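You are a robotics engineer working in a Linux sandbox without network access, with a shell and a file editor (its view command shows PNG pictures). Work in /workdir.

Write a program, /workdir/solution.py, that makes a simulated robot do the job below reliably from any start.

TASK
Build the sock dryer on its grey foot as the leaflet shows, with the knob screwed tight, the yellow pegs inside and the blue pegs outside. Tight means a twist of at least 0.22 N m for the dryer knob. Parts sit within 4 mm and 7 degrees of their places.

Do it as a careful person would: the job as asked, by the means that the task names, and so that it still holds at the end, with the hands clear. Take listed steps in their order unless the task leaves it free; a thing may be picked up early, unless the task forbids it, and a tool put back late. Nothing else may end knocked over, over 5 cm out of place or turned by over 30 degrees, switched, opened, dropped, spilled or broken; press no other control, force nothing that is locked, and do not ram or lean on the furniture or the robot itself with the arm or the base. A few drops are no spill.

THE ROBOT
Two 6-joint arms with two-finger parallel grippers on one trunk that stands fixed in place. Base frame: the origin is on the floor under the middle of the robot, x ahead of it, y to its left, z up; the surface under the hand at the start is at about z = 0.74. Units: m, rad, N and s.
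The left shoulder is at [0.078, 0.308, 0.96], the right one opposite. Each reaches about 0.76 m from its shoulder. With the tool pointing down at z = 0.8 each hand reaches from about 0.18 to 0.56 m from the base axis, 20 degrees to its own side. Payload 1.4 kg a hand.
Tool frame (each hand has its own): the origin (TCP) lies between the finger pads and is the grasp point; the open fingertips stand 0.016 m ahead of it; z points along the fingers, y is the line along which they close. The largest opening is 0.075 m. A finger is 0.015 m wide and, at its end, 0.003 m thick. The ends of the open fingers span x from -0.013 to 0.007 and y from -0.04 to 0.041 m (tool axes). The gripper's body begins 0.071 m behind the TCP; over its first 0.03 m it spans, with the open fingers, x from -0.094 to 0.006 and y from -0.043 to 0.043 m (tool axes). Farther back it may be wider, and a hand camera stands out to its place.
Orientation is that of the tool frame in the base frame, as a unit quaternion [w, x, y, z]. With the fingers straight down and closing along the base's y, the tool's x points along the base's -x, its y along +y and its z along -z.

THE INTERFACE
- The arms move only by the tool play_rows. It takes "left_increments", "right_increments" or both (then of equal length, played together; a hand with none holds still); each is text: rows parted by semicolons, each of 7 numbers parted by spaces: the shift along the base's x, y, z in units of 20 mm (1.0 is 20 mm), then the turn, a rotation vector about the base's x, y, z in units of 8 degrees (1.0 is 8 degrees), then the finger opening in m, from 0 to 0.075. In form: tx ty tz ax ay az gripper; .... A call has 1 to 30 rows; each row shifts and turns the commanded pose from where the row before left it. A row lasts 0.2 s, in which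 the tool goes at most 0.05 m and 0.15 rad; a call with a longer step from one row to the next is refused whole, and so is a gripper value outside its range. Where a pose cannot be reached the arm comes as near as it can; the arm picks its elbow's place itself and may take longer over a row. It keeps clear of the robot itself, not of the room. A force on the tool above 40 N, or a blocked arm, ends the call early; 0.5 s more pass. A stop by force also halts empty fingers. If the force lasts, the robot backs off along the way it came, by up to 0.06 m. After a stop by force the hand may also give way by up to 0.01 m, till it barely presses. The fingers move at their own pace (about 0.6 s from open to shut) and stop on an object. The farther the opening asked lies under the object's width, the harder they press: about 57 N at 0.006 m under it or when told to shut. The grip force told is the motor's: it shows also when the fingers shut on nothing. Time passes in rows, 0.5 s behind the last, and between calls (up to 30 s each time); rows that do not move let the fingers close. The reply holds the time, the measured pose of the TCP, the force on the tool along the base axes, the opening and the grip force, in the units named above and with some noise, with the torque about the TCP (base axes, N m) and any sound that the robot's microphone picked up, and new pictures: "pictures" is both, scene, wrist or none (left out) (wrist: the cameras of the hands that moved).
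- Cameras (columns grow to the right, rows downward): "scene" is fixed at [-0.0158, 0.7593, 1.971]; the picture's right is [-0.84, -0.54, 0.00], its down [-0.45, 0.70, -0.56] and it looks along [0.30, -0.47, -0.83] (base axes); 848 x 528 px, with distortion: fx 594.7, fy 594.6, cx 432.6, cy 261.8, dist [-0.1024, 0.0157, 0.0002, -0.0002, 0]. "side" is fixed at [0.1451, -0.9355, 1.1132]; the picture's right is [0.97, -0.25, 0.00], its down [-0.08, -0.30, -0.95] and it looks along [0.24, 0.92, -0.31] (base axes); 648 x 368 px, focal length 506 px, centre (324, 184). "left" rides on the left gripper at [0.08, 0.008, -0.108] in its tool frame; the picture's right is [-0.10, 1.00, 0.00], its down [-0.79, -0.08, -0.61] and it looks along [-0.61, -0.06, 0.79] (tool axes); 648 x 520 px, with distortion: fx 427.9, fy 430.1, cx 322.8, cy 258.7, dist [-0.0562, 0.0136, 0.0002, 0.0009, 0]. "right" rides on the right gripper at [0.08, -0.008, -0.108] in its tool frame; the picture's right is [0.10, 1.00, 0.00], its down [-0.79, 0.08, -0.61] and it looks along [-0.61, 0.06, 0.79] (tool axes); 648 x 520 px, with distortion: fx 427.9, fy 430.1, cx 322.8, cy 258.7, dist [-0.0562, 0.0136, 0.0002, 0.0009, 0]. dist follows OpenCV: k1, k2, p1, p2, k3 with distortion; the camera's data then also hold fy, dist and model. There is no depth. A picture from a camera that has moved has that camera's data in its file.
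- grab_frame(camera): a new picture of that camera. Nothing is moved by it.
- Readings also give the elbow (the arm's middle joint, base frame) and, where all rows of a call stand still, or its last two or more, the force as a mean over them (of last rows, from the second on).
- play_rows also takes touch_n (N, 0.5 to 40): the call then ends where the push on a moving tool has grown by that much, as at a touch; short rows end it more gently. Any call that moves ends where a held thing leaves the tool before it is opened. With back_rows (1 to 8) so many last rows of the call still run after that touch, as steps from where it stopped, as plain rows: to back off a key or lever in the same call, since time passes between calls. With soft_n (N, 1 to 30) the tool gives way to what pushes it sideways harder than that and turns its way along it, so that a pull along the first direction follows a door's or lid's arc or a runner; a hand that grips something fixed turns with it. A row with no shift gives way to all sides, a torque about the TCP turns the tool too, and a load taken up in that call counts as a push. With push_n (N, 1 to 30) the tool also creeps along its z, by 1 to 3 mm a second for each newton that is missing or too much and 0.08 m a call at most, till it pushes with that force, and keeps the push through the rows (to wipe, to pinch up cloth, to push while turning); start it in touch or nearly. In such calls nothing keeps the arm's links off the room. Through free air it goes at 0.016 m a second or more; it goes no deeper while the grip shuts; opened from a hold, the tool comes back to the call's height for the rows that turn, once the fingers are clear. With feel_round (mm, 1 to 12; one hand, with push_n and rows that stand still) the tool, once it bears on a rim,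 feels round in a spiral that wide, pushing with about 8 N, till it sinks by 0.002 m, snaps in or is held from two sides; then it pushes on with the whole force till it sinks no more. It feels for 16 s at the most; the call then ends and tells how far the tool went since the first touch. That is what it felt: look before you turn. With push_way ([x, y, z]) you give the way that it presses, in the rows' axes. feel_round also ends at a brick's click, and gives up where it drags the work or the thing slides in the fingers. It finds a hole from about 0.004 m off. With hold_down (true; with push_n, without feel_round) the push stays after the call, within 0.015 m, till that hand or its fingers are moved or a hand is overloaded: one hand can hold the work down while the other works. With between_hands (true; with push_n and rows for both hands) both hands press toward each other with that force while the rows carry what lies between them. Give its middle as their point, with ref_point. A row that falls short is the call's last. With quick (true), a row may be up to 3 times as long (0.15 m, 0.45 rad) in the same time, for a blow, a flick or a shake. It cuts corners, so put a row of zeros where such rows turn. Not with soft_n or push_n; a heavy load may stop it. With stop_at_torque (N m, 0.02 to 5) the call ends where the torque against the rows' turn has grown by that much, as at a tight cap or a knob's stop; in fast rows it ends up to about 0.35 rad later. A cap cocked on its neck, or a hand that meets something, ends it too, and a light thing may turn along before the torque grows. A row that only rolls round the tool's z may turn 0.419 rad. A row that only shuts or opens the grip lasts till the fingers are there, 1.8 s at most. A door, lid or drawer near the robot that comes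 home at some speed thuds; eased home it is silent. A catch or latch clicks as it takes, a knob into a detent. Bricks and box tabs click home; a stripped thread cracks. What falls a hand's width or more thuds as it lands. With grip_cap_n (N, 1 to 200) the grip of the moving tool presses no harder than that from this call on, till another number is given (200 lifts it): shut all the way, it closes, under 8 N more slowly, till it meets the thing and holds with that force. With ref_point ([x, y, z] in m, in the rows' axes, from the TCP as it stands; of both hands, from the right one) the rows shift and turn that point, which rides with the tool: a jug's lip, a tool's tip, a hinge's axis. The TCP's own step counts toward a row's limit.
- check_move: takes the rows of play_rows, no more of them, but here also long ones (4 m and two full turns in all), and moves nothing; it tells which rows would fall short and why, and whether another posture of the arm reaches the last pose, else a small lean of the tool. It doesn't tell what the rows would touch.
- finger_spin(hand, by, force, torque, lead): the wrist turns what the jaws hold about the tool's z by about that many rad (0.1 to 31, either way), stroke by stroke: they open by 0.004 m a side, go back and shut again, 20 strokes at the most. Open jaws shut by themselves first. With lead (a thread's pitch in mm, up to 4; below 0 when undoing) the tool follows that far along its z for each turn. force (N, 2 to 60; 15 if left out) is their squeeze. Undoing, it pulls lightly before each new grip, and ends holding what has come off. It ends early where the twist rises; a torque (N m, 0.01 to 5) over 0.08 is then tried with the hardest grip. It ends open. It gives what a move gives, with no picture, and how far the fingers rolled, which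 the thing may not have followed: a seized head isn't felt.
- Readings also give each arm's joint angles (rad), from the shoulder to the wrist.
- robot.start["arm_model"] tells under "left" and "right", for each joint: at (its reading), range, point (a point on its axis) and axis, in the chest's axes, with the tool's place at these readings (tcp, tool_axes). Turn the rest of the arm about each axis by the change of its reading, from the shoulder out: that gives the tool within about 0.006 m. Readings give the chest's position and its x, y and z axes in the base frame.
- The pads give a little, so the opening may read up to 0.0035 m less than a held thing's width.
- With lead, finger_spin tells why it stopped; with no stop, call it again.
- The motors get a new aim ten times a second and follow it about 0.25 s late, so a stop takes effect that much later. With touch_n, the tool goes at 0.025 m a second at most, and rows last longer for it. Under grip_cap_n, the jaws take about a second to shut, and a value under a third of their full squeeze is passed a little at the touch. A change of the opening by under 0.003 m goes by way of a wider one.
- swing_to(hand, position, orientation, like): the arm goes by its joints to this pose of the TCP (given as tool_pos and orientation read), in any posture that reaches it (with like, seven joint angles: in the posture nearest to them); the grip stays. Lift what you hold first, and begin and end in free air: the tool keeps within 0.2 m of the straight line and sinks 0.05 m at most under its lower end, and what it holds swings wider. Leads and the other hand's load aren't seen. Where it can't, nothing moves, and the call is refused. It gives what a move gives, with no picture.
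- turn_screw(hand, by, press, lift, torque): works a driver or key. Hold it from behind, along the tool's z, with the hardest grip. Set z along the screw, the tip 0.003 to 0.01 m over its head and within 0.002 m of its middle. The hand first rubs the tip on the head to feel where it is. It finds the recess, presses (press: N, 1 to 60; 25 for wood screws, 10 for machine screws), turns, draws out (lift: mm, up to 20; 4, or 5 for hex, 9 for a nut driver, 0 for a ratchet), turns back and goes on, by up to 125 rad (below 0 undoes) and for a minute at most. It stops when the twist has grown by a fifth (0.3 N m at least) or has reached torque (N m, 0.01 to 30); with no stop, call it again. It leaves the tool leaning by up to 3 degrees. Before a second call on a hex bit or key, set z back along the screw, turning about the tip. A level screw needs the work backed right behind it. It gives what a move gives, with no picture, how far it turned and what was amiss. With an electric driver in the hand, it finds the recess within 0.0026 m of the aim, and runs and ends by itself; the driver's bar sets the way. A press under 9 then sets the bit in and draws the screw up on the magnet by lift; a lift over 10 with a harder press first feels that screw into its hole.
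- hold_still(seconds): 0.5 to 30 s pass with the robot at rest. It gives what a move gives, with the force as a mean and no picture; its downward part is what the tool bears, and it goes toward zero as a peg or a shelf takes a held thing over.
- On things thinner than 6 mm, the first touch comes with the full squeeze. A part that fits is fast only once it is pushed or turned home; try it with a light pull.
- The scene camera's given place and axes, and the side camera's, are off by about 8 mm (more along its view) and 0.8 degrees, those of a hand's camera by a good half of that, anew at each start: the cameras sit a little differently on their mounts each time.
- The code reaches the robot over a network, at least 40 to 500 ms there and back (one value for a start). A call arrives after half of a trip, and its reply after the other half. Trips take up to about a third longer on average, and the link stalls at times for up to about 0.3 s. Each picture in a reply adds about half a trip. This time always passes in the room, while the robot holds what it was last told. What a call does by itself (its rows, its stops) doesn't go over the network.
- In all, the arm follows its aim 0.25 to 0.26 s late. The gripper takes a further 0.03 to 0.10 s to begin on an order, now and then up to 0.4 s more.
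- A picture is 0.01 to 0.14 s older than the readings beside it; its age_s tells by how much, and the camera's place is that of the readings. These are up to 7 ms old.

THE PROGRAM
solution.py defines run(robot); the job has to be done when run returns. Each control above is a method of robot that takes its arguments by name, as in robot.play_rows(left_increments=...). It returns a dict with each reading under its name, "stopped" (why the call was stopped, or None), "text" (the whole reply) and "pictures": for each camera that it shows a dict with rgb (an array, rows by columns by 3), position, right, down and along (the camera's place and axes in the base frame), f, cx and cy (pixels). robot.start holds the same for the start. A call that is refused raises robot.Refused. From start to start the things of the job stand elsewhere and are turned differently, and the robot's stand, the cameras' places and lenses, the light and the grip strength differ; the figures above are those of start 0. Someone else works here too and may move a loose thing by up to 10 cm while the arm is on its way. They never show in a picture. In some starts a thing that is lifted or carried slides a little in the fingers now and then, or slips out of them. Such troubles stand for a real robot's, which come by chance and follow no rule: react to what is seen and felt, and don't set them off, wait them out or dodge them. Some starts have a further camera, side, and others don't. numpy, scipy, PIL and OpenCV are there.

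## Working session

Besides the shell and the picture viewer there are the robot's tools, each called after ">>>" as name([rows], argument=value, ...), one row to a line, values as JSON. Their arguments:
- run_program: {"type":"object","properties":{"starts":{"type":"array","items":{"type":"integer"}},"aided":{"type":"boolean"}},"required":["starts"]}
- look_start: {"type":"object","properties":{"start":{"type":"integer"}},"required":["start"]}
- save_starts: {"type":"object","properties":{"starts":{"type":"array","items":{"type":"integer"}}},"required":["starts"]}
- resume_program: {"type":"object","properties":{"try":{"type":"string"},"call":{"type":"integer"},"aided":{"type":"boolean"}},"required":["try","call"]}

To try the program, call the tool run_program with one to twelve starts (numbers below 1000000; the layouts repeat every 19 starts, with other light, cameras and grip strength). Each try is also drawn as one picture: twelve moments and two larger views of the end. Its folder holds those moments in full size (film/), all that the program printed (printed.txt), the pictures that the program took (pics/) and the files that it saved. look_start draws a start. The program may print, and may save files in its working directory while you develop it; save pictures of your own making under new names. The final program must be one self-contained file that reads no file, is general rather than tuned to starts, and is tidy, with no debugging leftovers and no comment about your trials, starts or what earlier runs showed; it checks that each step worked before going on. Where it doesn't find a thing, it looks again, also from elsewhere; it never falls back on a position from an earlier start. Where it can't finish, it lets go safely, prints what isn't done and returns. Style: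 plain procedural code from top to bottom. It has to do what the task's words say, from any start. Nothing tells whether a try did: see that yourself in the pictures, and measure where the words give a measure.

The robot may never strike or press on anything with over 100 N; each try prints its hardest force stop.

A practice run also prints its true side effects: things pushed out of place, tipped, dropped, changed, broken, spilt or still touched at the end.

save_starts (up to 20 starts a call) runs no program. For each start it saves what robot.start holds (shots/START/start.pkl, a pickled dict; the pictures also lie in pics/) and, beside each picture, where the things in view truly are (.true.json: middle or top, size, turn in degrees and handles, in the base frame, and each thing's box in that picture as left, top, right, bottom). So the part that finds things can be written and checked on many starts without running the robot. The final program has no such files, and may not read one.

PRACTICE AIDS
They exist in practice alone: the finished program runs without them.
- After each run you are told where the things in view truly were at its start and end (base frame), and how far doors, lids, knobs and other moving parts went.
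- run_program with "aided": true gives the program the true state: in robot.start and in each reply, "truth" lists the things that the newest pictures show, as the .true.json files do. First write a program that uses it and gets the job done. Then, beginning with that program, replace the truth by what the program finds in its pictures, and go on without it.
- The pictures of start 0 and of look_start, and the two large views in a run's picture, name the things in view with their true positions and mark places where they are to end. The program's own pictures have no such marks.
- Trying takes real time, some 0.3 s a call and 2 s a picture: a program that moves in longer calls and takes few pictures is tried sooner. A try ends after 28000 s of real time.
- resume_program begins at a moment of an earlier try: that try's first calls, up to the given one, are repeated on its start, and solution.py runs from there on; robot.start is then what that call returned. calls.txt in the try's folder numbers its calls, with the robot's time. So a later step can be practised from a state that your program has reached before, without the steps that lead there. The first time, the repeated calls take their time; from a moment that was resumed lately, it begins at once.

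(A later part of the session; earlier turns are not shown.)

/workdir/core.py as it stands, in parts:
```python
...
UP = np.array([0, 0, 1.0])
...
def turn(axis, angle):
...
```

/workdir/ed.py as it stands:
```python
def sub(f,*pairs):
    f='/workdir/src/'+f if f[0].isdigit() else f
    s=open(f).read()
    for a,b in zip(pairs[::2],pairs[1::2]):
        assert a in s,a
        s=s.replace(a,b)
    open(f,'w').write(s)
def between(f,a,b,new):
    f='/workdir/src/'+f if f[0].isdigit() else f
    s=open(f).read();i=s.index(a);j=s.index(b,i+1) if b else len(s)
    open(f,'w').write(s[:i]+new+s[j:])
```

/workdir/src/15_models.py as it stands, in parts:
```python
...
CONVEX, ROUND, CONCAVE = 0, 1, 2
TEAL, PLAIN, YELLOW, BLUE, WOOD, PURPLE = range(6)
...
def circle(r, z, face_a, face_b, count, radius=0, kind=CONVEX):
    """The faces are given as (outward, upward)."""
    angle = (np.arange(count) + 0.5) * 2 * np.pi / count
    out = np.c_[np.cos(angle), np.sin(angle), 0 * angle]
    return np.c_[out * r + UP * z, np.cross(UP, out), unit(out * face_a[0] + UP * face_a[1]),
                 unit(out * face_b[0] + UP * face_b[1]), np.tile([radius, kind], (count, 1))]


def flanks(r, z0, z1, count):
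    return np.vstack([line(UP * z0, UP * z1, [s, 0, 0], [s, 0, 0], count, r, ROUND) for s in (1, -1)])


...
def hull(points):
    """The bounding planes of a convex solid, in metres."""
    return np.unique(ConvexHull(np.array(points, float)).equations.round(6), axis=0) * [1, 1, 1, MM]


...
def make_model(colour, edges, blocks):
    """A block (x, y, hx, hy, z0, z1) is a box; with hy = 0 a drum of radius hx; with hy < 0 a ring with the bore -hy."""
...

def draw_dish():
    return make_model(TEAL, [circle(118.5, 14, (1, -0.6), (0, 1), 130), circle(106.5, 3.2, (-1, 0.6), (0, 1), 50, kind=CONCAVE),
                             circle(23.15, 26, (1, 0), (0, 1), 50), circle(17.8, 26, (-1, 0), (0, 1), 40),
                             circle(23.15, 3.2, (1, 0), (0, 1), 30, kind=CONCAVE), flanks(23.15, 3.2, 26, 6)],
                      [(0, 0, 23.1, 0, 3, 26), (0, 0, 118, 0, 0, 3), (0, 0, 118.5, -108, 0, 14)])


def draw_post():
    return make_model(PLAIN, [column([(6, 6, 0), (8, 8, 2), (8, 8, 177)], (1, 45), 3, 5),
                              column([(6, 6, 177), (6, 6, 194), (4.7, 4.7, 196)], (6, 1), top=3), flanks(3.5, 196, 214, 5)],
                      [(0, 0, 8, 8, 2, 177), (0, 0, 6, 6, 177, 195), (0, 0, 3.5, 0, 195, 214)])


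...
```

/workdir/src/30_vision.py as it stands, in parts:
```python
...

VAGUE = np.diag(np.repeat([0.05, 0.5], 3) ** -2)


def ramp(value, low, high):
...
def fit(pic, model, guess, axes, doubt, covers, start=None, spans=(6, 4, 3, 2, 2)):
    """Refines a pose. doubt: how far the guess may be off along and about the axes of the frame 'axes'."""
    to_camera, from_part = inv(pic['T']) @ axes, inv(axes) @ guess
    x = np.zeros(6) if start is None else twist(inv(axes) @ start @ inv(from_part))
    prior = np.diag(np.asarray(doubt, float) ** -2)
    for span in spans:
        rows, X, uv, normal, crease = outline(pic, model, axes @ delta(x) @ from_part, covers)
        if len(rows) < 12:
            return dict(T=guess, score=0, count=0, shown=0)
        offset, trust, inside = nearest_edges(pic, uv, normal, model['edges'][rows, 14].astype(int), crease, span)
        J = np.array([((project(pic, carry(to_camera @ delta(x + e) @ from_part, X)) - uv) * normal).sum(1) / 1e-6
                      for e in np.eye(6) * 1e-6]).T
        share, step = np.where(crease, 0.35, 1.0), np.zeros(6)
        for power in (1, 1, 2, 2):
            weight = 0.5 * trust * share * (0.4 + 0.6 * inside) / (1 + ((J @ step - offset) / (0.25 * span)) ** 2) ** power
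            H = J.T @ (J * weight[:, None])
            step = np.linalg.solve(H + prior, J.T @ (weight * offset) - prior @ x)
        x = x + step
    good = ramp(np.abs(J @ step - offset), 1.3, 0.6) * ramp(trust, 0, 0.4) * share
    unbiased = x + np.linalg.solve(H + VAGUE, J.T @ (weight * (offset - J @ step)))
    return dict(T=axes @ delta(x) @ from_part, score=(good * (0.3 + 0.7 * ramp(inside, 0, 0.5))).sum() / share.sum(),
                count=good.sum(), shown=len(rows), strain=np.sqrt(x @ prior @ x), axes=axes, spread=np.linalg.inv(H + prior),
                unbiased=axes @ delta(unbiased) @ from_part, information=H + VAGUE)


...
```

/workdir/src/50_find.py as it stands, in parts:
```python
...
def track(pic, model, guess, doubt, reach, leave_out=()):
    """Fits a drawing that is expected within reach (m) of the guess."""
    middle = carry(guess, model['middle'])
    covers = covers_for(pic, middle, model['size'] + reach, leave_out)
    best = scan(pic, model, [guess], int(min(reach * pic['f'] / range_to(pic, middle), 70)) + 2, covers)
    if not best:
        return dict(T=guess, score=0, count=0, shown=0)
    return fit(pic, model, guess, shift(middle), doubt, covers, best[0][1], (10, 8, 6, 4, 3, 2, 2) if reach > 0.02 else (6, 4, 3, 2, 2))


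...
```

```bash
cd /workdir && cat src/80_job.py x_dev.py du.py ov.py
```

```text
# ---------------------------------------------------------------- making room

BEST_SITE = np.array([0.295, 0.025])
DRYER_ROOM = make_model(TEAL, [MODELS['dish']['edges'][:, :14]], [(0, 0, 119, 0, 18, 33), (0, 0, 70, 0, 0, 18), (0, 0, 12, 0, 33, 232)])
DRYER_BLOCKS = np.vstack([DRYER_ROOM['blocks'], np.array([0, 0, 121, 0, 215, 225]) * MM])
SMALL = ('arm', 'hub', 'knob')


def way_gap(name, sites):
    """For each site, the gap between a thing and the foot on its way there, and between it and the dish there."""
    foot, part = PARTS['foot']['T'][:3, 3], PARTS[name]
    ways = shift(foot + np.linspace(0, 1, 9)[:, None, None] * (sites - foot))
    gaps = gap_to(load_balls('foot', ways), part['model'], part['T'])
    balls = stuffing(DRYER_ROOM)
    return np.where(gaps[1:].min(0) < gaps[0] - 0.001, gaps[1:].min(0), 0.05), gap_to((sites[:, None] + balls[:, :3], balls[:, 3]), part['model'], part['T'])


def choose_site():
    """Where the dryer is built: both hands must reach its top, and the dish needs room."""
    sites = np.mgrid[0.29:0.4:0.01, -0.04:0.14:0.01, TABLE:TABLE + 0.5].reshape(3, -1).T
    costs = norm((sites[:, :2] - BEST_SITE) * [60, 30])
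    for name, part in PARTS.items():
        if name != 'foot' and part['on'] is None:
            way, room = way_gap(name, sites)
            if part['kind'] in SMALL:
                costs += 0.5 * ((way < 0.012) | (room < 0.022))
            else:
                costs += 400 * np.maximum(0.012 - way, 0) + (name != 'dish') * 400 * np.maximum(0.014 - room, 0)
    return sites[costs.argmin()]


def with_dryer(site):
    return np.vstack([ROOM, DRYER_BLOCKS + [site[0], site[1], 0, 0, TABLE, TABLE]])


def within_reach(name, room):
    costs = grips(PARTS[name]['kind'])['firm']
    return any((np.isfinite(taking_costs(hand, name, PARTS[name]['T'], costs, room=room))).sum() > 3 for hand in SIDE)


def move_aside(name, site):
    """Lays a small part on a free spot, well clear of the dryer and of the foot's way."""
    part, table, random = PARTS[name], grips(PARTS[name]['kind']), STATE['random']
    middle = middle_of(part) * [1, 1, 0]
    centres, radii = load_balls(name, part['T'])
    places = random.uniform([0.26, -0.48, 0], [0.55, 0.5, 0], (900, 3)) + UP * (TABLE - (centres[:, 2] - radii).min())
    spots = shift(places) @ turn(2, random.normal(0, 1.2, len(places))) @ shift(-middle) @ part['T']
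    balls = load_balls(name, spots)
    foot = PARTS['foot']['T'][:3, 3]
    gap = np.min([clearance(balls, [name], ROOM[1:]), gap_to(balls, DRYER_ROOM, shift(site))] +
                 [gap_to(balls, MODELS['foot'], shift(p)) for p in np.linspace(foot, site, 5)], 0)
    liking = 4 * norm(places - middle) + 3 * np.maximum(places[:, 0] - 0.42, 0) + 60 * (0.05 - gap)
    spots = spots[np.argsort(liking)[:min((gap > 0.02).sum(), 50)]]
    best = (np.inf, None, None, None)
    for hand in SIDE:
        costs = taking_costs(hand, name, part['T'], table['cost'] + part.get('failed', 0))
        for rank, spot in enumerate(spots[:50 * np.isfinite(costs).any()]):
            if costs.min() + 0.03 * rank < best[0]:
                total = taking_costs(hand, name, spot, costs, 60, with_dryer(site)) + 0.03 * rank
                best = min(best, (total.min(), hand, total.argmin(), spot), key=lambda b: b[0])
    _, hand, number, spot = best
    if hand is None:
        raise Trouble('no room for the ' + name)
    print('aside', name, hand, '%.1f' % _)
    take_up(hand, name, number)
    set_down(hand, spot)


def set_down(hand, spot):
    H = HANDS[hand]
    name = H['holds']
    travel(hand, shift(UP * 0.035) @ spot @ inv(H['grasp']))
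    slide_to(hand, shift(UP * 0.006) @ spot @ inv(H['grasp']))
    press(hand, shift(-UP * 0.003) @ spot @ inv(H['grasp']))
    let_go(hand, 'loose', back=STANDOFF)
    note(name, spot, [])
    note(name, locate(take_picture(hand), name), [])


def slide_foot(site):
    """The foot is too heavy to lift; it is drawn over the table by its boss, and turned square to the robot."""
    table, start = grips('foot'), PARTS['foot']['T']
    goal = shift(site) @ turn(2, heading(start) - wrap(heading(start), np.pi / 2))
    best = (np.inf, None, None)
    for hand in SIDE:
        costs = table['cost'] + table['placing'] + 0.2 * (hand == 'right') + PARTS['foot'].get('failed', 0)
        for share in (0, 0.5, 1):
            costs = taking_costs(hand, 'foot', blend(start, goal, share), costs, 600)
        best = min(best, (costs.min(), hand, costs.argmin()), key=lambda b: b[0])
    _, hand, number = best
    if hand is None:
        raise Trouble('cannot reach the foot')
    take(hand, 'foot', number)
    target = goal @ inv(HANDS[hand]['grasp'])
    if gap_to_other_hand(hand, gripper_balls(target, OPEN)) < 0.045:
        park(OTHER[hand])
    upright, lead = tool(hand), lead_for(hand, UP * 6.0, middle_of(PARTS['foot']))
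    for _ in range(40):
        now = error_about(upright[:3, 3], tool(hand), upright) * [1, 1, 0, 0, 0, 1]
        miss = error_about(upright[:3, 3], target, upright) * [1, 1, 0, 0, 0, 1] - now
        print('  foot', (miss * [1e3, 1e3, 1e3, 57, 57, 57]).round(1), STATE['reply'][hand + '_ft_force'], (lead * 1e3).round(), (error_about(upright[:3, 3], tool(hand), upright) * [1e3, 1e3, 1e3, 57, 57, 57]).round(1))
        if norm(miss[:3]) < 0.003 and abs(miss[5]) < 2 * DEG or norm(STATE['reply'][hand + '_ft_force']) > 26:
            break
        share = min(1, 0.016 / (norm(miss[:3]) + 1e-9), 0.2 / (abs(miss[5]) + 1e-9))
        step = shift(upright[:3, 3]) @ delta(now + share * miss) @ shift(-upright[:3, 3]) @ upright
        aims = np.linspace(HANDS[hand]['q'], joints_for(hand, step), 4)[[1, 2, 3, 3]] + lead
        if send({hand: links(hand, aims)[3]}):
            break
        lead = aims[-1] - HANDS[hand]['q']
    let_go(hand, 'loose', back=STANDOFF)
    T = PARTS['foot']['T']
    note('foot', shift([*T[:2, 3], TABLE]) @ turn(2, heading(T)), [])
    set_opening(hand, OPEN)
    locate(look(hand), 'foot')


def make_room():
    """One move toward a clear site with the foot on it; tells whether all is ready."""
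    site, foot = STATE.setdefault('site', choose_site()), PARTS['foot']['T']
    placed = norm(foot[:3, 3] - site) < 0.011 and abs(wrap(heading(foot), np.pi / 2)) < 7 * DEG
    for name, part in PARTS.items():
        if part['kind'] in SMALL:
            way, room = way_gap(name, (foot[:3, 3] if placed else site)[None])
            if way[0] < 0.012 or room[0] < (0.012 if placed else 0.022):
                move_aside(name, site)
                return False
    if not placed:
        slide_foot(site)
        return False
    for name, part in PARTS.items():
        if part['kind'] in SMALL and not part.get('checked'):
            part['checked'] = True
            if not within_reach(name, with_dryer(site)) and within_reach(name, ROOM):
                move_aside(name, site)
                return False
    return True


# ---------------------------------------------------------------- the job

def fetch(kind):
    """Takes up the part of this kind that is easiest to fit; gives the hand."""
    loose = [name for name in names_of(kind) if PARTS[name]['state'] == 'loose']
    goals = goals_for(kind)
    cost, hand, number, _, name = min([(*plan_direct(name, goals), name) for name in loose], key=lambda p: p[0])
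    for other in loose if cost > 3.5 else []:
        cost, hand, number, name = min((cost, hand, number, name), (*plan_hand_over(other, goals), other), key=lambda p: p[0])
        if np.isfinite(cost):
            break
    if hand is None:
        move_aside(loose[STATE['random'].integers(len(loose))], STATE['site'])
        return None
    print('take', name, hand, '%.1f' % cost)
    take_up(hand, name, number)
    return hand


def fit_one(kind):
    """Fits one more part of this kind, going on from whatever a hand holds."""
    hand = next((hand for hand in SIDE if HANDS[hand]['holds']), None) or fetch(kind)
    if hand is None:
        return False
    place = choose_place(hand)
    if place is None:
        hand = hand_over(hand, goals_for(kind))
        place = choose_place(hand)
    if place is None:
        raise Trouble('cannot reach the place of the ' + kind)
    on, seat = place
    name = HANDS[hand]['holds']
    put_in(hand, on, seat)
    if kind == 'knob':
        screw(hand, on, seat)
    else:
        let_go(hand, 'fitted', on)
    set_pose(name, PARTS[on]['T'] @ seat)
    return True


def twist_on_knob(hand, axis):
    """The clockwise twist about the stud that the motors read."""
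    reply = STATE['reply']
    lever = tool(hand)[:3, 3] - axis[:3, 3]
    return -(np.array(reply[hand + '_torque']) + np.cross(lever, reply[hand + '_ft_force'])) @ axis[:3, 2]


def round_the_stud(hand, axis, grip, angles, height=0.0):
    return joints_for(hand, axis @ shift(UP * height) @ turn(2, -np.asarray(angles)) @ grip)


def screw(hand, on, seat):
    """Turns the knob down stroke by stroke, with the leaning hand going round the stud."""
    H = HANDS[hand]
    axis, grip = PARTS[on]['T'] @ seat, inv(H['grasp'])
    for stroke in range(30):
        stopped = follow({hand: round_the_stud(hand, axis, grip, np.r_[np.linspace(0, STROKE, 22)[1:], STROKE], -0.003)}, free=False,
                         stop_at_torque=0.3)
        at = inv(axis) @ tool(hand) @ inv(grip)
        print('  stroke', stroke, stopped, (at[:3, 3] / MM).round(1), round(heading(at) / DEG, 1), 'twist %.2f' % twist_on_knob(hand, axis), STATE['reply'][hand + '_torque'], STATE['reply'][hand + '_ft_force'], ((joints(hand, H['sent']) - H['q']) * 1e3).round(), H['width'])
        if stopped:
            for lead in (0.02, 0.04, 0.06, 0.08, 0.1, 0.12):
                follow({hand: round_the_stud(hand, axis, grip, [lead - heading(at)] * 3, -0.003)}, free=False)
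                now = inv(axis) @ tool(hand) @ inv(grip)
                print('  lead', lead, (now[:3, 3] / MM).round(1), round(heading(now) / DEG, 1), 'twist %.2f' % twist_on_knob(hand, axis), STATE['reply'][hand + '_torque'], STATE['reply'][hand + '_ft_force'], ((joints(hand, H['sent']) - H['q']) * 1e3).round())
            if twist_on_knob(hand, axis) > 0.35:
                break
        if stroke < 2:
            follow({hand: round_the_stud(hand, axis, grip, [-heading(at)] * 3, at[2, 3] + 0.007)}, free=False)
            print('  pull', ((inv(axis) @ tool(hand) @ inv(grip))[:3, 3] / MM).round(1))
        relax(hand, H['held_width'] + 0.014)
        follow({hand: paced(hand, round_the_stud(hand, axis, grip, np.linspace(-heading(at), 0, 12), 0.002))})
        fingers(hand, 0)
        take_picture(hand)
    let_go(hand, 'fitted', on)


def recover():
    """After a trouble: a thing that has left the fingers is searched for."""
    for hand, H in HANDS.items():
        if has_slipped(hand):
            name, H['holds'] = H['holds'], None
            place = middle_of(PARTS[name])
            forget(name)
            search([], place)


def attempt(step, *arguments):
    """Repeats a step till it reports that it is done."""
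    troubled = False
    for _ in range(14):
        try:
            if troubled:
                recover()
            if step(*arguments):
                return
            troubled = False
        except Trouble as trouble:
            print('trying again:', trouble)
            troubled = True
    raise Trouble('gave up')


STEPS = ['dish', 'post', 'hub'] + ['arm'] * 4 + ['knob'] + ['yellow'] * 4 + ['blue'] * 4
import pickle,time,os,traceback,builtins
RESUME=None
STOP=99
MAXCALLS=650
VERBOSE=False
np.set_printoptions(precision=1,suppress=True,linewidth=200)
_TXT=open('texts.txt','w',buffering=1);_LOG=open('log.txt','w',buffering=1);_N=[0];_P=[0];_CUR={}
def print(*a,end='\n'):
    builtins.print(*a,end=end,file=_LOG)
def say(*a): builtins.print(*a);print(*a)
class _Robot:
    def __init__(s,r): s.r=r;s.start=r.start;s.Refused=r.Refused
    def __getattr__(s,k):
        def f(**kw):
            _N[0]+=1;_CUR['n']=_CUR.get('n',0)+1
            if _CUR['n']>MAXCALLS: raise SystemExit('too many calls')
            r=getattr(s.r,k)(**kw)
            builtins.print(_N[0],k,{a:(b.count(';')+1 if 'incr' in a else b) for a,b in kw.items()},r.get('text','')[:1500].replace('\n',' | '),file=_TXT)
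            if r.get('stopped'): print('  [%d stopped: %s]'%(_N[0],r['stopped']))
            for key in r:
                if 'sound' in key and r[key]: print('  [%d %s]'%(_N[0],r[key]))
            if r.get('truth'): _CUR['truth']=r['truth']
            return r
        return f
def _overlay():
    p=_CUR.pop('pic',None)
    if p is None: return
    im=cv2.resize((255*(p['rgb'][...,::-1]/255.)**0.75).astype(np.uint8),None,fx=2,fy=2,interpolation=cv2.INTER_CUBIC);t=''
    for key,(uv,cr,sc) in p.pop('drawn',{}).items():
        t+=' %s%d'%(key,sc*100)
        for u,c in zip(uv,cr): cv2.circle(im,tuple((((u+.5)*2-.5)*16).astype(int)),16,(0,200,255) if c else (0,0,255),-1,cv2.LINE_AA,4)
    im=im[::-1,::-1].copy();cv2.putText(im,'%d'%p['n']+t,(4,30),0,1,(0,255,255),2);cv2.imwrite('o%04d.jpg'%p['n'],im,[1,88])
_take=take_picture;_fit=fit;_OPEN=[]
def take_picture(hand,pic=None):
    while len(_OPEN)>1: _CUR['pic']=_OPEN.pop(0);_overlay()
    p=_take(hand,pic);p['n']=_N[0];_OPEN.append(p);_P[0]+=1
    return p
def fit(pic,model,guess,axes,doubt,covers,start=None,spans=(6,4,3,2,2)):
    f=_fit(pic,model,guess,axes,doubt,covers,start,spans)
    if f['count'] and any(pic is p for p in _OPEN):
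        key=next((k for k,m in list(MODELS.items())+list(HEADS.items()) if np.array_equal(m['blocks'],model['blocks'])),'f')[:3]+('' if len(model['blocks'])!=2 or model['colour']!=PLAIN else '%d'%(carry(guess,model['middle'])[:2].sum()*25%10))
        _,_,uv,_,cr=outline(pic,model,f['T'],covers);pic.setdefault('drawn',{})[key]=(uv,cr,f['score'])
    return f
def checkpoint(k):
    S={a:b for a,b in STATE.items() if a not in('robot','aligned','reply')};H={h:dict(v,lens={a:b for a,b in v['lens'].items() if a not in('layers','drawn')}) for h,v in HANDS.items()}
    pickle.dump((k,_N[0],S,H,{n:dict(p,model=None) for n,p in PARTS.items()}),open('cp%d.pkl'%_N[0],'wb'));print('== step',k,(['room']+STEPS+['end'])[k],'call',_N[0],'pics',_P[0],'cpu %.0f'%time.process_time())
def restore(robot,f):
    k,_N[0],S,H,A=pickle.load(open(f,'rb'));STATE.update(S,robot=robot);HANDS.update(H);PARTS.update({n:dict(p,model=MODELS[p['kind']]) for n,p in A.items()});take_reply(robot.start) if 'left_tool_pos' in robot.start else 0;return k
def run(robot):
    robot=_Robot(robot);k=0
    try:
        if RESUME: k=restore(robot,RESUME)
        else:
            set_up(robot);survey(robot);print({n:(int(p['support']*100),*(middle_of(p)[:2]*1000).astype(int).tolist()) for n,p in PARTS.items() if 'support' in p})
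        for k in range(k,min(len(STEPS)+1,STOP)):
            checkpoint(k)
            attempt(make_room) if k==0 else attempt(fit_one,STEPS[k-1])
        k+=1;checkpoint(k)
        for h in SIDE: park(h)
    except BaseException as e:
        print(traceback.format_exc());say('ended:',repr(e)[:200])
    say('step',k,'calls',_N[0],'cpu %.0f'%time.process_time())
    while _OPEN: _CUR['pic']=_OPEN.pop(0);_overlay()
from core import *
import core,pickle,os,time
np.set_printoptions(precision=2,suppress=True,linewidth=200)
if os.path.exists('/workdir/v/a.png'): os.remove('/workdir/v/a.png')
def rows(*R,out='v/a.png'):
    R=[np.hstack([np.pad(x,((0,max(y.shape[0] for y in r)-x.shape[0]),(0,0),(0,0))) for x in r]) for r in R];W=max(r.shape[1] for r in R)
    cv2.imwrite(out,np.vstack([np.pad(x,((0,0),(0,W-x.shape[1]),(0,0))) for x in R]))
def draw(p,items,sc=1,crop=None,text=''):
    im=cv2.resize((255*(p['rgb'][...,::-1]/255.)**0.75).astype(np.uint8),None,fx=sc,fy=sc,interpolation=cv2.INTER_CUBIC if sc>=1 else cv2.INTER_AREA);U=[]
    for m,T,cov in items:
        i,X,uv,nn,cr=outline(p,m,T,cov);U+=list(uv)
        for u,c in zip(uv,cr): cv2.circle(im,tuple((((u+.5)*sc-.5)*16).astype(int)),12,(0,200,255) if c else (0,0,255),-1,cv2.LINE_AA,4)
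    if crop:
        c=((np.min(U,0)+np.max(U,0))/2*sc).astype(int) if U else np.array(im.shape[1::-1])//2
        im=np.pad(im,((crop[1],)*2,(crop[0],)*2,(0,0)))[c[1]:c[1]+2*crop[1],c[0]:c[0]+2*crop[0]]
    im=im[::-1,::-1].copy();cv2.putText(im,text,(4,14),0,.5,(0,255,255),1);return im
class Fake: pass
def load_survey(s,run='009'):
    log=pickle.load(open(f'runs/{run}_start{s}/log.pkl','rb'));r=Fake();r.start=log[0];set_up(r)
    P=[take_picture(h,p) for r in log for h,p in r['pictures'].items() if h in SIDE]
    for p in P: p['other_tool']=shift([0,0,3])
    for h in SIDE:
        Ph=[p for p in P if p['hand']==h];learn_table_colour(h,Ph);learn_mount(h,Ph[:4])
    for p in P: place_camera(p)
    return P,log[0]['truth']
def truth_poses(t):
    """candidate poses for a truth entry"""
    n=t['name'].split();k=n[-1] if n[-1]!='peg' else n[0];B=shift(t['centre'])@turn(2,t['yaw']*DEG)
    mid=dict(foot=.026,dish=.013,post=.107,hub=.011,knob=.009,yellow=-.02,blue=-.02)
    if k!='arm': return k,[B@shift(-UP*mid[k])]
    o=shift([-.0475,0,.005])
    if t['tilt']>60: return k,[B@turn(0,s*np.pi/2)@o for s in(1,-1)]
    return k,[B@turn(1,t['tilt']*DEG)@o]
STARTS=(19,23,24,26,28,30,33,36)
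def restore(D):
    P,H,A=D;HANDS.update(H);PARTS.clear();PARTS.update(A);return P
def fitdims(fn,par,free,views,spans=(8,6,4,3,3,2,2,2),sd=3.):
    """views: list of dict(pic,T,doubt,cov); each view has own pose with prior about T"""
    par=dict(par);p0=dict(par)
    for v in views: v['x']=np.zeros(6)
    for span in spans:
        m=fn(**par);ms=[fn(**dict(par,**{k:par[k]+1e-3})) for k in free];H=np.eye(len(free))/sd**2;g=-np.array([par[k]-p0[k] for k in free])/sd**2;keep=[];res=[]
        for v in views:
            A=v.get('axes',shift(carry(v['T'],m['middle'])));pose=lambda x:A@delta(x)@inv(A)@v['T'];p=v['pic'];T=pose(v['x']);v['fit']=T
            r,X,uv,nn,cr=outline(p,m,T,v['cov'])
            if len(r)<12: continue
            off,tr,ins=nearest_edges(p,uv,nn,m['edges'][r,14].astype(int),cr,span);w=.5*tr*np.where(cr,.35,1)*(.4+.6*ins)/(1+(off/(.35*span))**2);res+=list(np.abs(off))
            Jp=np.array([((project(p,carry(inv(p['T'])@pose(v['x']+e),X))-uv)*nn).sum(1)/1e-6 for e in np.eye(6)*1e-6]).T;Jd=np.zeros((len(r),len(free)))
            for j,mj in enumerate(ms):
                r2,X2,uv2,_,_=outline(p,mj,T,v['cov']);_,a,b=np.intersect1d(r,r2,return_indices=True);Jd[a,j]=np.clip(((uv2[b]-uv[a])*nn[a]).sum(1)/1e-3,-9,9)
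            pr=np.diag(np.array(v['doubt'])**-2.);Hp=np.linalg.inv(Jp.T@(Jp*w[:,None])+pr);gp=Jp.T@(w*off)-pr@v['x'];B=Jp.T@(Jd*w[:,None])
            H+=Jd.T@(Jd*w[:,None])-B.T@Hp@B;g+=Jd.T@(w*off)-B.T@Hp@gp;keep.append((v,Hp,gp,B))
        d=np.linalg.solve(H,g)
        for j,k in enumerate(free): par[k]+=d[j]
        for v,Hp,gp,B in keep: v['x']=v['x']+Hp@(gp-B@d)
    print({k:round(float(v),2) for k,v in par.items()},'sd',np.sqrt(np.diag(np.linalg.inv(H))),'res %.2f'%np.median(res),len(keep))
    return par

def compare(truth):
    out=[]
    for t in truth:
        if 'peg' in t['name']: continue
        k,Ts=truth_poses(t);C=[(norm(error_about(middle_of(p),p['T'],T)[:3]),n,T) for n,p in PARTS.items() if p['kind']==k for T in Ts]
        if not C: out.append(k+':MISSING');continue
        C=[(d+.02*norm(twist(inv(T)@PARTS[n]['T'])[3:])*(k=='arm'),d,n,T) for d,n,T in C];_,d,n,T=min(C,key=lambda c:c[0]);r=twist(inv(T)@PARTS[n]['T'])[3:]
        a=norm(r) if k=='arm' else 0 if k=='dish' else abs(wrap(heading(PARTS[n]['T'])-heading(T),np.pi/2))
        out.append('%s:%.0f/%.0f%s'%(n,d*1000,a/DEG,'!!' if d>.013 or a>5*DEG else ''))
    return ' '.join(out)
import json
def layout(s):
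    r=Fake();r.start=pickle.load(open(f'shots/{s}/start.pkl','rb'));set_up(r);seen={}
    for f in('scene','side','left','right'):
        f=f'shots/{s}/pics/000_{f}.true.json'
        if os.path.exists(f):
            for t in json.load(open(f))['things']: seen[tuple(t['centre'])]=t
    pegs=[t for t in seen.values() if 'peg' in t['name']];c=np.mean([t['centre'] for t in pegs],0);n=0
    assert len(pegs)==8,(s,len(pegs))
    S=shift([c[0],c[1],TABLE])@turn(2,pegs[0]['yaw']*DEG);add_part('stand','stand',S)
    for k,(col,T) in enumerate(zip(STAND_PEGS,STAND_PLACES)): add_part(col+str(k),col,S@T,on='stand')
    for t in seen.values():
        if 'peg' in t['name']: continue
        k,Ts=truth_poses(t);name=k+str(n)*(k=='arm');n+=k=='arm';add_part(name,k,Ts[(s+n)%len(Ts)])
        if k=='post': add_part('block','block',Ts[0]@inv(POST_IN_BLOCK));PARTS['post']['on']='block'
    for h in SIDE: take_reading(h,joints(h,HOME[h]))
def seat_now(name,goal):
    on,seat=places_for(PARTS[name]['kind'])[goal];PARTS[name].update(T=PARTS[on]['T']@seat,on=on,state='fitted')
import glob,re
from PIL import Image
def load_cp(run,n):
    d=glob.glob('/workdir/runs/'+run+'*')[0];c=max(k for k in (int(os.path.basename(f)[2:-4]) for f in glob.glob(d+'/cp*.pkl')) if k<=n)
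    k,_,S,H,A=pickle.load(open(f'{d}/cp{c}.pkl','rb'));STATE.update(S);HANDS.update(H);PARTS.clear();PARTS.update({n:dict(p,model=MODELS[p['kind']]) for n,p in A.items()});return d
def load_call(run,n,cp=True):
    d=load_cp(run,n) if cp else glob.glob('/workdir/runs/'+run+'*')[0];L={int(l.split()[0]):l for l in open(d+'/texts.txt')}
    l=L[max(k for k in L if k<=n and 'tool_pos' in L[k])];r={}
    for f in l.split(' | '):
        m=re.search(r'((left|right)_[a-z_ ]+): (.*)',f)
        if m:
            try: r[m[1]]=eval(m[3])
            except: pass
    take_reply(r);h=re.search("'camera': '(\\w+)'",L[n])[1];off=min(L)-1
    G=[k for k in L if 'grab_frame' in L[k]];f=sorted(glob.glob(f'{d}/pics/*.png'),key=lambda f:int(os.path.basename(f).split('_')[0]))[G.index(n)-len(G)];p=json.load(open(f[:-3]+'json'));p['rgb']=np.array(Image.open(f))[...,:3]
    return take_picture(h,p)
"""ov.py run n1 n2 ... [-s scale] [-c x0,y0,x1,y1] [-w cols]: contact sheet of overlays"""
import sys,cv2,numpy as np,glob,os
a=sys.argv[1:];o=dict(s='0.5',c='0,0,1296,1040',w='2')
for k in 'scw':
    if '-'+k in a: i=a.index('-'+k);o[k]=a[i+1];del a[i:i+2]
d=glob.glob('/workdir/runs/'+a[0]+'*')[0];F=sorted(glob.glob(d+'/o*.jpg'));N=[int(os.path.basename(f)[1:5]) for f in F];sel=[]
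for t in a[1:]:
    lo,hi=(t.split('-')*2)[:2];sel+=[f for f,n in zip(F,N) if int(lo)<=n<=int(hi)]
x0,y0,x1,y1=map(int,o['c'].split(','));s=float(o['s']);w=int(o['w']);I=[]
for f in sel:
    im=cv2.imread(f);c=im[y0:y1,x0:x1].copy();c[:36,:min(700,x1-x0)]=im[:36,:min(700,x1-x0)];I.append(cv2.resize(c,None,fx=s,fy=s,interpolation=cv2.INTER_AREA))
I+=[I[0]*0]*(-len(I)%w);cv2.imwrite('/workdir/v/a.png',np.vstack([np.hstack(I[k:k+w]) for k in range(0,len(I),w)]));print([os.path.basename(f) for f in sel])
```

View /workdir/start0/pics/000_scene.png

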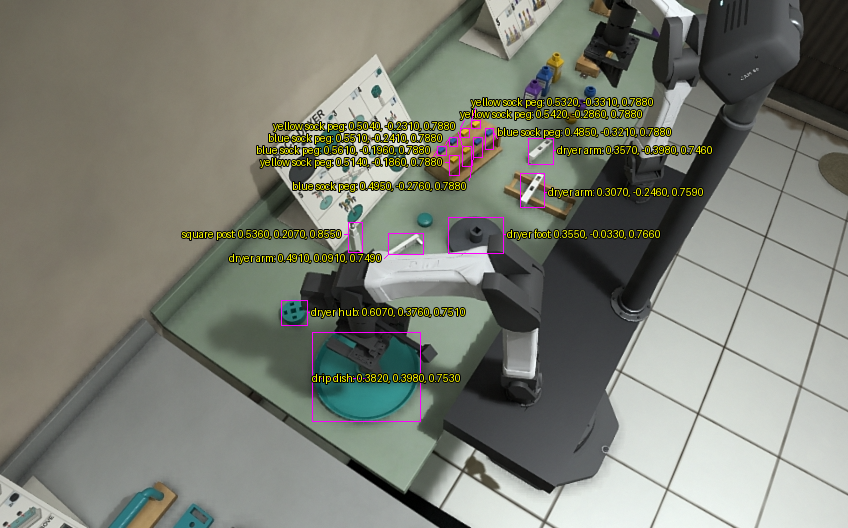

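```bash
cd /workdir && ls runs runs/013_start23 | head -40; grep -v "foot\|stroke" runs/013_start23/log.txt | cut -c1-190 | head -90; cat ed.py build.py
```

```text
runs:
002_start2
003_start2
004_start2
005_start2
006_start2
007_start2
008_start0
008_start1
008_start2
008_start3
009_start19
009_start23
009_start24
009_start26
009_start28
009_start30
009_start33
009_start36
010_start33
010_start36
011_start19
011_start23
012_start19
013_start19
013_start23
013_start24
014_start11

runs/013_start23:
calls.txt
cp109.pkl
cp146.pkl
cp15.pkl
cp276.pkl
cp300.pkl
cp322.pkl
cp361.pkl
cp403.pkl
cp438.pkl
== step 0 room call 15 pics 12 cpu 25
== step 1 dish call 109 pics 24 cpu 35
take dish left 0.3
  peck dish l [ 0.6  0.7 38.3] [ 0.7  0.  35.6] [-0.7  0.2 33.7] [94, 0]
  peck dish l [ 2.5  4.  37.3] [-0.3 -0.3 36.8] [-2.2 -1.9 34. ] [96, 0]
  sway [-2.8 -1.6 34. ]
  peck dish l [ 0.9 -0.2 38.5] [-1.2 -0.7 37.8] [-0.9 -0.6 24.7] [95, 0]
  press 0.005 [-1.1 -1.   0.5] 
== step 2 post call 146 pics 30 cpu 38
take post left 0.4
  peck post l [ 1.7 -1.1 39.9] [ 0.5 -1.6 39.5] [ 1.1 -2.4 36.5] [73, 0, 71, 0, 40, 76]
  peck post l [ 0.  -0.2 41.5] [-1.6 -1.9 37.9] [ 1.6 -0.8 36.3] [75, 0, 76, 0]
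  sway [ 1.3  0.3 36.5]
  peck post l [-0.7  0.2 41. ] [ 0.7 -2.1 38.6] [ 3.4  2.7 25.7] [74, 0, 74, 0]
  press 0.005 [3.4 2.3 6.2]   press 0.012 [4.1 3.  5.1]   sway [6.6 2.8 3.6]  press 0.022 [7.5 3.7 1.5]   sway [9.7 4.  1.7]
  peck post l [-7.3 -1.3 40.7] [ 0.1 -0.2 39. ] [-0.1 -0.3 36.1] [72, 0, 73, 0]
  sway [ 0.8 -0.2 36.7]
  peck post l [-2.7 -0.  40.3] [-0.7 -2.2 39. ] [ 1.1  2.6 36.2] [70, 0, 70, 0]
  sway [ 2.1  3.2 36.6]
  peck post l [-0.1 -0.2 40.5] [-0.8 -1.8 38.7] [ 2.3  0.1 36.2] [74, 0, 75, 0]
  sway [ 2.9  1.6 36.6]
  peck post l [-0.3  1.2 39.4] [-2.5 -0.3 38. ] [-2.5 -1.2 36.3] [75, 0, 74, 0]
  sway [-1.5 -0.8 36.6]
  peck post l [-3.5 -1.8 40. ] [ 0.5 -0.2 38.9] [ 2.5  2.6 27.6] [76, 0, 76, 0, 40, 69]
  press 0.005 [ 4.2  3.9 12.9]   press 0.012 [ 4.8  3.9 10.8]   sway [6.1 3.4 6. ]  press 0.022 [9.7 5.  3. ]   sway [11.1  4.1  1.7]
trying again: the post does not go in
  peck post l [ 2.3  1.5 41.4] [-0.1  0.2 39. ] [ 0.3  0.3 36.4] [74, 0, 74, 0, 42, 75]
  peck post l [-0.5  0.7 41.6] [-2.6 -0.4 37.3] [ 0.4  0.5 36.3] [73, 0, 74, 0]
  sway [ 2.3  1.5 26.3]
  press 0.005 [ 3.5  2.  11.1]   press 0.012 [6.1 3.3 5.5]   sway [6.5 3.2 1.9]  press 0.022 [10.8  3.8  0.9] 
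== step 3 hub call 276 pics 56 cpu 46
take hub left 0.7
  peck hub l [-0.5  0.7 41.3] [-1.2  1.5 41.3] [ 0.4 -1.7 27.3] [86, 78]
  press 0.005 [ 1.9 -4.  -0.2] 
== step 4 arm call 300 pics 60 cpu 51
take arm0 right 0.6
  peck arm0 r [ 1.  -0.9 24.4] [-0.3  0.8 23.3] [ 0.1  1.1 11. ] [74, 98]
  press 0.005 [-4.   1.   0.4] 
== step 5 arm call 322 pics 64 cpu 54
take arm1 right 1.4
  peck arm1 l [ 1.2  0.3 25.2] [ 1.4  1.3 21.8] [-0.6 -0.8 11.3] [97, 85]
  press 0.005 [-1.2 -1.4  0.1] 
== step 6 arm call 361 pics 71 cpu 58
take arm2 right 1.8
  peck arm2 l [ 2.  -1.5 25.6] [-0.3 -0.4 22.7] [ 0.8  1.3 10.1] [98, 81]
  press 0.005 [-1.7  4.4  0.7] 
== step 7 arm call 403 pics 78 cpu 62
take arm3 right 2.3
  peck arm3 l [-2.9  1.7 23.6] [-0.2  0.6 22.3] [ 0.7 -1.7 10.3] [91, 88]
  press 0.005 [ 3.  -2.3 -0.4] 
== step 8 knob call 438 pics 85 cpu 65
take knob left 0.8
  peck knob l [ 1.5 -0.6  9.7] [-0.8 -0.1  7.9] [ 0.7 -1.3  7.3] [57, 84, 57, 87, 66, 76]
  pull [ 1.9  2.  14.3]
  pull [-0.8 -0.1  5. ]
  [567 stopped: stopped in row 4 (left hand): the torque grew by the amount asked; the commanded pose is now the measured one]
  lead 0.02 [ 0.4 -0.9  1.4] -17.1 twist -0.20 [0.26, 0.11, 0.19] [0.3, -2.0, 5.6] [ -8.  13.  15.  -5.  -9. -11.]
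  lead 0.04 [ 0.1 -0.7  1.5] -17.7 twist -0.24 [0.23, 0.03, 0.23] [-0.7, -1.2, 3.4] [ -8.   9.   5. -11. -12. -21.]
  lead 0.06 [-0.1 -0.6  1.6] -18.4 twist -0.30 [0.23, 0.02, 0.29] [0.0, -1.4, 4.9] [ -8.   5.  26. -16. -15. -29.]
  lead 0.08 [-0.2 -0.6  1.5] -19.5 twist -0.31 [0.22, -0.05, 0.29] [-1.3, -2.9, 5.9] [ -8.   4.  28. -18. -14. -30.]
  lead 0.1 [-0.5 -0.7  1.6] -20.6 twist -0.33 [0.26, 0.01, 0.32] [-0.1, -2.3, 6.0] [ -7.   6.  26. -15. -14. -29.]
  lead 0.12 [-0.8 -0.9  1.3] -21.6 twist -0.32 [0.18, -0.01, 0.31] [-1.3, -1.3, 3.6] [ -6.   7.  23. -11. -14. -31.]
  [579 stopped: stopped in row 3 (left hand): the torque grew by the amount asked; the commanded pose is now the measured one]
  lead 0.02 [ 2.3 -1.6  0.9] -4.9 twist 0.04 [0.05, 0.06, -0.04] [-0.5, 0.5, 2.6] [ -8.   9.  22. -28.  -5. -13.]
  lead 0.04 [ 2.  -1.2  1. ] -5.7 twist -0.07 [0.15, 0.13, 0.07] [-0.6, -0.3, 4.0] [ -9.   4.  27. -32.  -8. -20.]
  lead 0.06 [ 1.6 -0.6  1.3] -6.3 twist -0.12 [0.16, 0.09, 0.1] [0.0, -2.2, 4.6] [-11. -11.  35. -39. -12. -31.]
  lead 0.08 [ 1.5 -0.8  1.3] -7.1 twist -0.25 [0.21, 0.04, 0.23] [-0.3, -2.8, 3.4] [-12. -18.  34. -39. -16. -39.]
  lead 0.1 [ 1.5 -0.8  1.3] -7.7 twist -0.32 [0.24, -0.01, 0.3] [0.4, -2.4, 2.9] [-12. -19.  35. -41. -18. -48.]
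  lead 0.12 [ 1.6 -1.2  1.2] -8.5 twist -0.40 [0.31, -0.03, 0.37] [-1.1, -3.2, 3.5] [-12. -17.  33. -41. -20. -54.]
  [591 stopped: stopped in row 3 (left hand): the torque grew by the amount asked; the commanded pose is now the measured one]
  lead 0.02 [ 0.9 -0.7  1.4] -3.8 twist -0.03 [0.11, 0.05, 0.03] [-0.2, 0.3, 3.0] [-10.   4.  28. -31.  -8. -13.]
  lead 0.04 [ 0.5 -0.5  1.7] -4.5 twist -0.11 [0.12, 0.09, 0.1] [1.0, -2.0, 2.9] [-11. -17.  33. -36. -13. -22.]
  lead 0.06 [ 0.3 -0.2  1.6] -5.2 twist -0.23 [0.21, 0.04, 0.22] [0.2, -1.9, 4.1] [-12. -20.  37. -40. -17. -31.]
  lead 0.08 [ 0.6 -0.7  1.6] -6.0 twist -0.37 [0.28, 0.04, 0.36] [-0.7, -1.9, 3.0] [-11. -15.  31. -36. -16. -36.]
  lead 0.1 [ 0.5 -0.8  1.6] -6.7 twist -0.46 [0.32, 0.05, 0.44] [-1.1, -2.8, 4.1] [-12. -18.  34. -40. -19. -45.]
  lead 0.12 [ 0.6 -1.1  1.6] -7.8 twist -0.47 [0.34, 0.02, 0.45] [-1.4, -3.2, 4.2] [-11. -15.  30. -38. -19. -45.]
  [603 stopped: stopped in row 3 (left hand): the torque grew by the amount asked; the commanded pose is now the measured one]
  lead 0.02 [0.  0.4 2.2] -5.3 twist -0.01 [0.03, 0.07, 0.01] [0.1, 0.7, 3.2] [ -6.  11.  17. -19.  -7.  -6.]
  lead 0.04 [-0.7  0.3  2.3] -6.1 twist -0.13 [0.13, 0.04, 0.13] [-0.7, -0.8, 4.9] [-10.   6.  29. -25. -11. -12.]
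  lead 0.06 [-1.   0.5  2.3] -6.7 twist -0.23 [0.11, 0.02, 0.23] [-0.4, -0.1, 3.8] [-10.   1.  35. -31. -13. -22.]
  lead 0.08 [-0.9  0.3  2.5] -7.2 twist -0.40 [0.15, 0.05, 0.38] [0.0, -3.2, 4.1] [-11. -17.  36. -35. -19. -35.]
  lead 0.1 [-0.6  0.1  2.6] -8.1 twist -0.50 [0.21, 0.08, 0.48] [0.3, -3.3, 5.0] [-12. -12.  30. -30. -20. -40.]
  lead 0.12 [-0.9  0.3  2.2] -8.6 twist -0.56 [0.19, 0.06, 0.55] [-0.3, -2.2, 6.7] [-13.   1.  35. -35. -25. -51.]
  [615 stopped: stopped in row 3 (left hand): the torque grew by the amount asked; the commanded pose is now the measured one]
  lead 0.02 [ 0.7 -0.3  2. ] -5.2 twist -0.07 [0.06, 0.13, 0.06] [-1.4, -0.7, 4.0] [-10.   8.  27. -30.  -7.  -7.]
  lead 0.04 [ 0.3 -0.3  1.9] -5.9 twist -0.12 [0.15, 0.11, 0.12] [-1.8, 0.2, 4.3] [ -9.   4.  32. -35.  -9. -15.]
  lead 0.06 [ 0.2 -0.3  1.9] -6.4 twist -0.25 [0.2, 0.12, 0.24] [-1.6, -1.4, 6.6] [ -9.   2.  35. -39. -14. -27.]
  lead 0.08 [ 0.3 -0.1  2. ] -7.3 twist -0.37 [0.19, 0.09, 0.36] [-2.1, -1.4, 5.3] [-12.  -3.  38. -43. -18. -33.]
  lead 0.1 [ 0.6 -1.   2.3] -8.3 twist -0.45 [0.32, 0.04, 0.43] [-1.5, -3.1, 4.8] [ -9.  -8.  27. -35. -14. -34.]
  lead 0.12 [ 0.3 -0.8  2.1] -8.9 twist -0.43 [0.25, 0.05, 0.42] [-2.5, -1.7, 5.0] [ -9.   4.  32. -41. -19. -44.]
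def sub(f,*pairs):
    f='/workdir/src/'+f if f[0].isdigit() else f
    s=open(f).read()
    for a,b in zip(pairs[::2],pairs[1::2]):
        assert a in s,a
        s=s.replace(a,b)
    open(f,'w').write(s)
def between(f,a,b,new):
    f='/workdir/src/'+f if f[0].isdigit() else f
    s=open(f).read();i=s.index(a);j=s.index(b,i+1) if b else len(s)
    open(f,'w').write(s[:i]+new+s[j:])
import glob,sys
src=''.join(open(f).read() for f in sorted(glob.glob('/workdir/src/[0-9]*.py')))
open('/workdir/core.py','w').write(src)
extra=''.join('\n'+open(f).read() for f in sys.argv[1:])
open('/workdir/solution.py','w').write(src+extra)
print(len(src.splitlines()),'lines')
```

```bash
cd /workdir && cat > e1.py <<'EOF'
from ed import *
sub('30_vision.py',"return dict(T=guess, score=0, count=0, shown=0)\n        offset","return dict(NO_FIT, T=guess)\n        offset",
"count=good.sum(), shown=len(rows),","match=good.sum() / share.sum(), count=good.sum(), shown=len(rows),\n               ",
"VAGUE = np.diag(np.repeat([0.05, 0.5], 3) ** -2)\n","VAGUE = np.diag(np.repeat([0.05, 0.5], 3) ** -2)\nNO_FIT = dict(score=0, match=0, count=0, shown=0)\n")
sub('50_find.py',"return dict(T=guess, score=0, count=0, shown=0)","return dict(NO_FIT, T=guess)")
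between('15_models.py','def draw_dish','def draw_post','''def ring_solids(bore, r, z0, z1, count):
    pieces = [[(bore, 0), (bore, 1), (r, 0), (r, 1 / 3), (r, 2 / 3), (r, 1)]] * count
    return [hull([turn(2, (k + s) * 2 * np.pi / count)[:3, 0] * out + UP * z for out, s in piece for z in (z0, z1)])
            for k, piece in enumerate(pieces)]


def draw_dish():
    model = make_model(TEAL, [circle(118.5, 14, (1, -0.6), (0, 1), 130), circle(106.5, 3.2, (-1, 0.6), (0, 1), 50, kind=CONCAVE),
                              circle(23.15, 26, (1, 0), (0, 1), 50), circle(17.8, 26, (-1, 0), (0, 1), 40),
                              circle(23.15, 3.2, (1, 0), (0, 1), 30, kind=CONCAVE), flanks(23.15, 3.2, 26, 6)],
                       [(0, 0, 23.1, 0, 3, 26), (0, 0, 118, 0, 0, 3), (0, 0, 118.5, -108, 0, 14)])
    return dict(model, solids=ring_solids(18.7, 23.1, 0, 26, 10) + ring_solids(23, 118, 0, 3, 6))


''')
sub('15_models.py','''    pieces = [[(bore, 0), (bore, 1), (r, 0), (r, 1 / 3), (r, 2 / 3), (r, 1)]] * count
    return [hull([turn(2, (k + s) * 2 * np.pi / count)[:3, 0] * out + UP * z for out, s in piece for z in (z0, z1)])
            for k, piece in enumerate(pieces)]''','''    piece = [(bore, 0), (bore, 1), (r, 0), (r, 1 / 3), (r, 2 / 3), (r, 1)]
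    return [hull([turn(2, (k + s) * 2 * np.pi / count)[:3, 0] * out + UP * z for out, s in piece for z in (z0, z1)])
            for k in range(count)]''')
EOF
python e1.py && python build.py && grep grab_frame runs/013_start23/texts.txt | awk '{print $1,$4}' | tr -d "'}" | tr '\n' ' ' | cut -c1-900; grep -v "foot" runs/013_start24/log.txt | cut -c1-150 | head -40
```

```text
2190 lines
2 left 3 right 5 left 6 right 8 left 9 right 11 left 12 right 14 left 15 right 18 left 24 left 31 left 34 right 43 right 50 right 53 right 60 right 67 right 69 left 71 left 109 left 112 left 118 left 120 left 122 left 130 left 138 left 149 left 158 left 160 left 163 right 166 left 167 right 175 left 176 right 185 left 186 right 197 left 198 right 207 left 208 right 216 left 217 right 226 left 227 right 236 left 237 right 250 left 251 right 254 left 255 right 262 left 264 right 279 left 287 left 289 left 292 left 303 right 308 right 311 right 314 right 325 right 332 right 336 right 338 left 346 left 350 left 353 left 364 right 372 right 375 right 378 left 389 left 392 left 395 left 405 right 410 right 412 right 416 left 424 left 427 left 430 left 441 left 448 left 451 left 454 right 457 left 458 right 469 left 476 left 482 left 488 left 494 left 500 left 506 left 512 left 518 left 524 lef
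== step 0 room call 15 pics 12 cpu 23
== step 1 dish call 54 pics 17 cpu 26
take dish left 0.3
  peck dish l [-1.3  0.5 37.4] [ 1.   0.4 35.5] [-0.1 -1.  22.9] [91, 0]
  press 0.005 [ 1.2 -0.6 -0.8] 
== step 2 post call 77 pics 21 cpu 35
take post left 0.4
  peck post l [-3.2 -2.3 47.5] [-4.  -1.2 43.6] [-5.  -0.4 41.8] [78, 0, 79, 0, 51, 81]
  peck post l [-2.8  2.3 58.4] [-2.7  0.9 57.2] [-2.7  2.1 42.7] [77, 0, 78, 0, 56, 84]
  sway [-3.3  1.3 42.3]
  peck post l [-3.6  1.3 59.1] [-3.1  1.1 55.5] [-3.4  1.4 52.7] [78, 0, 79, 0]
  sway [-5.   0.4 51.4]
  peck post l [-5.1  3.  66.3] [-7.1  4.8 64.1] [-8.7  6.2 47.7] [84, 0, 84, 0, 46, 79]
  sway [-7.1  1.5 52.4]
  peck post l [-6.2  5.6 67. ] [-7.2  4.8 62.4] [-6.5  5.9 49.7] [74, 0, 74, 0, 42, 84]
  sway [-6.5  1.9 50.6]
  peck post l [-7.   3.8 67.3] [-6.7  3.6 65. ] [-8.6  5.5 50.7] [77, 0, 78, 0]
  sway [-7.2  2.8 51.1]
  peck post l [-4.9  5.1 67.1] [-5.7  3.7 64.6] [-10.2   3.7  50.6] [73, 0, 73, 0]
  sway [-8.2  3.7 50.5]
  peck post l [-7.8  4.5 66.7] [-6.6  3.5 63.9] [-8.   3.9 49.6] [77, 0, 76, 0]
  sway [-9.2  2.6 51. ]
trying again: the post does not go in
  peck post l [-7.   5.4 66.3] [-7.5  4.9 63.8] [-6.9  3.2 51.3] [76, 0, 75, 0]
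  peck post l [-5.8  5.8 65.3] [-7.3  4.3 64.7] [-6.4  4.5 51.2] [74, 0, 74, 0]
  sway [-8.8  2.5 51.1]
  peck post l [-6.9  1.7 69.5] [-7.6  3.5 62.9] [-9.6  3.6 49.6] [77, 0, 78, 0]
  sway [-8.3  1.9 51. ]
  peck post l [-8.4  1.7 67.5] [-7.4  3.3 65.7] [-9.   3.2 50.5] [77, 0, 77, 0]
  sway [-7.4  3.2 51.8]
  peck post l [-8.4  5.8 66.4] [-6.9  5.4 63.4] [-9.   4.6 48.9] [77, 0, 77, 0]
  sway [-8.5  3.4 50. ]
  peck post l [-8.8  6.1 63.9] [-8.   4.1 64.5] [-9.3  5.6 48.6] [78, 0, 76, 0]
  sway [-7.6  3.  51.3]
  peck post l [-7.6  4.  65.5] [-9.   2.3 63.7] [-9.4  2.3 49.3] [70, 0, 76, 0]
  sway [-8.4  2.9 49.6]
  peck post l [-8.5  5.4 64.9] [-7.2  3.9 66.1] [-6.1  7.5 50.9] [73, 0, 74, 0]
  sway [-8.1  4.3 50.3]
trying again: the post does not go in
  peck post l [-10.7   8.3  67.9] [-7.1  6.3 62.1] [-8.5  5.8 48.4] [75, 0, 74, 0, 53, 84]
```

```bash
cd /workdir && python ov.py 013_start24 77-200 -s 0.3 -w 4
```

```text
['o0080.jpg', 'o0089.jpg', 'o0091.jpg', 'o0094.jpg', 'o0097.jpg', 'o0098.jpg', 'o0106.jpg', 'o0108.jpg', 'o0117.jpg', 'o0119.jpg', 'o0128.jpg', 'o0130.jpg', 'o0139.jpg', 'o0141.jpg', 'o0150.jpg', 'o0153.jpg', 'o0162.jpg', 'o0164.jpg', 'o0173.jpg', 'o0176.jpg', 'o0185.jpg', 'o0187.jpg', 'o0190.jpg', 'o0192.jpg', 'o0200.jpg']
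```

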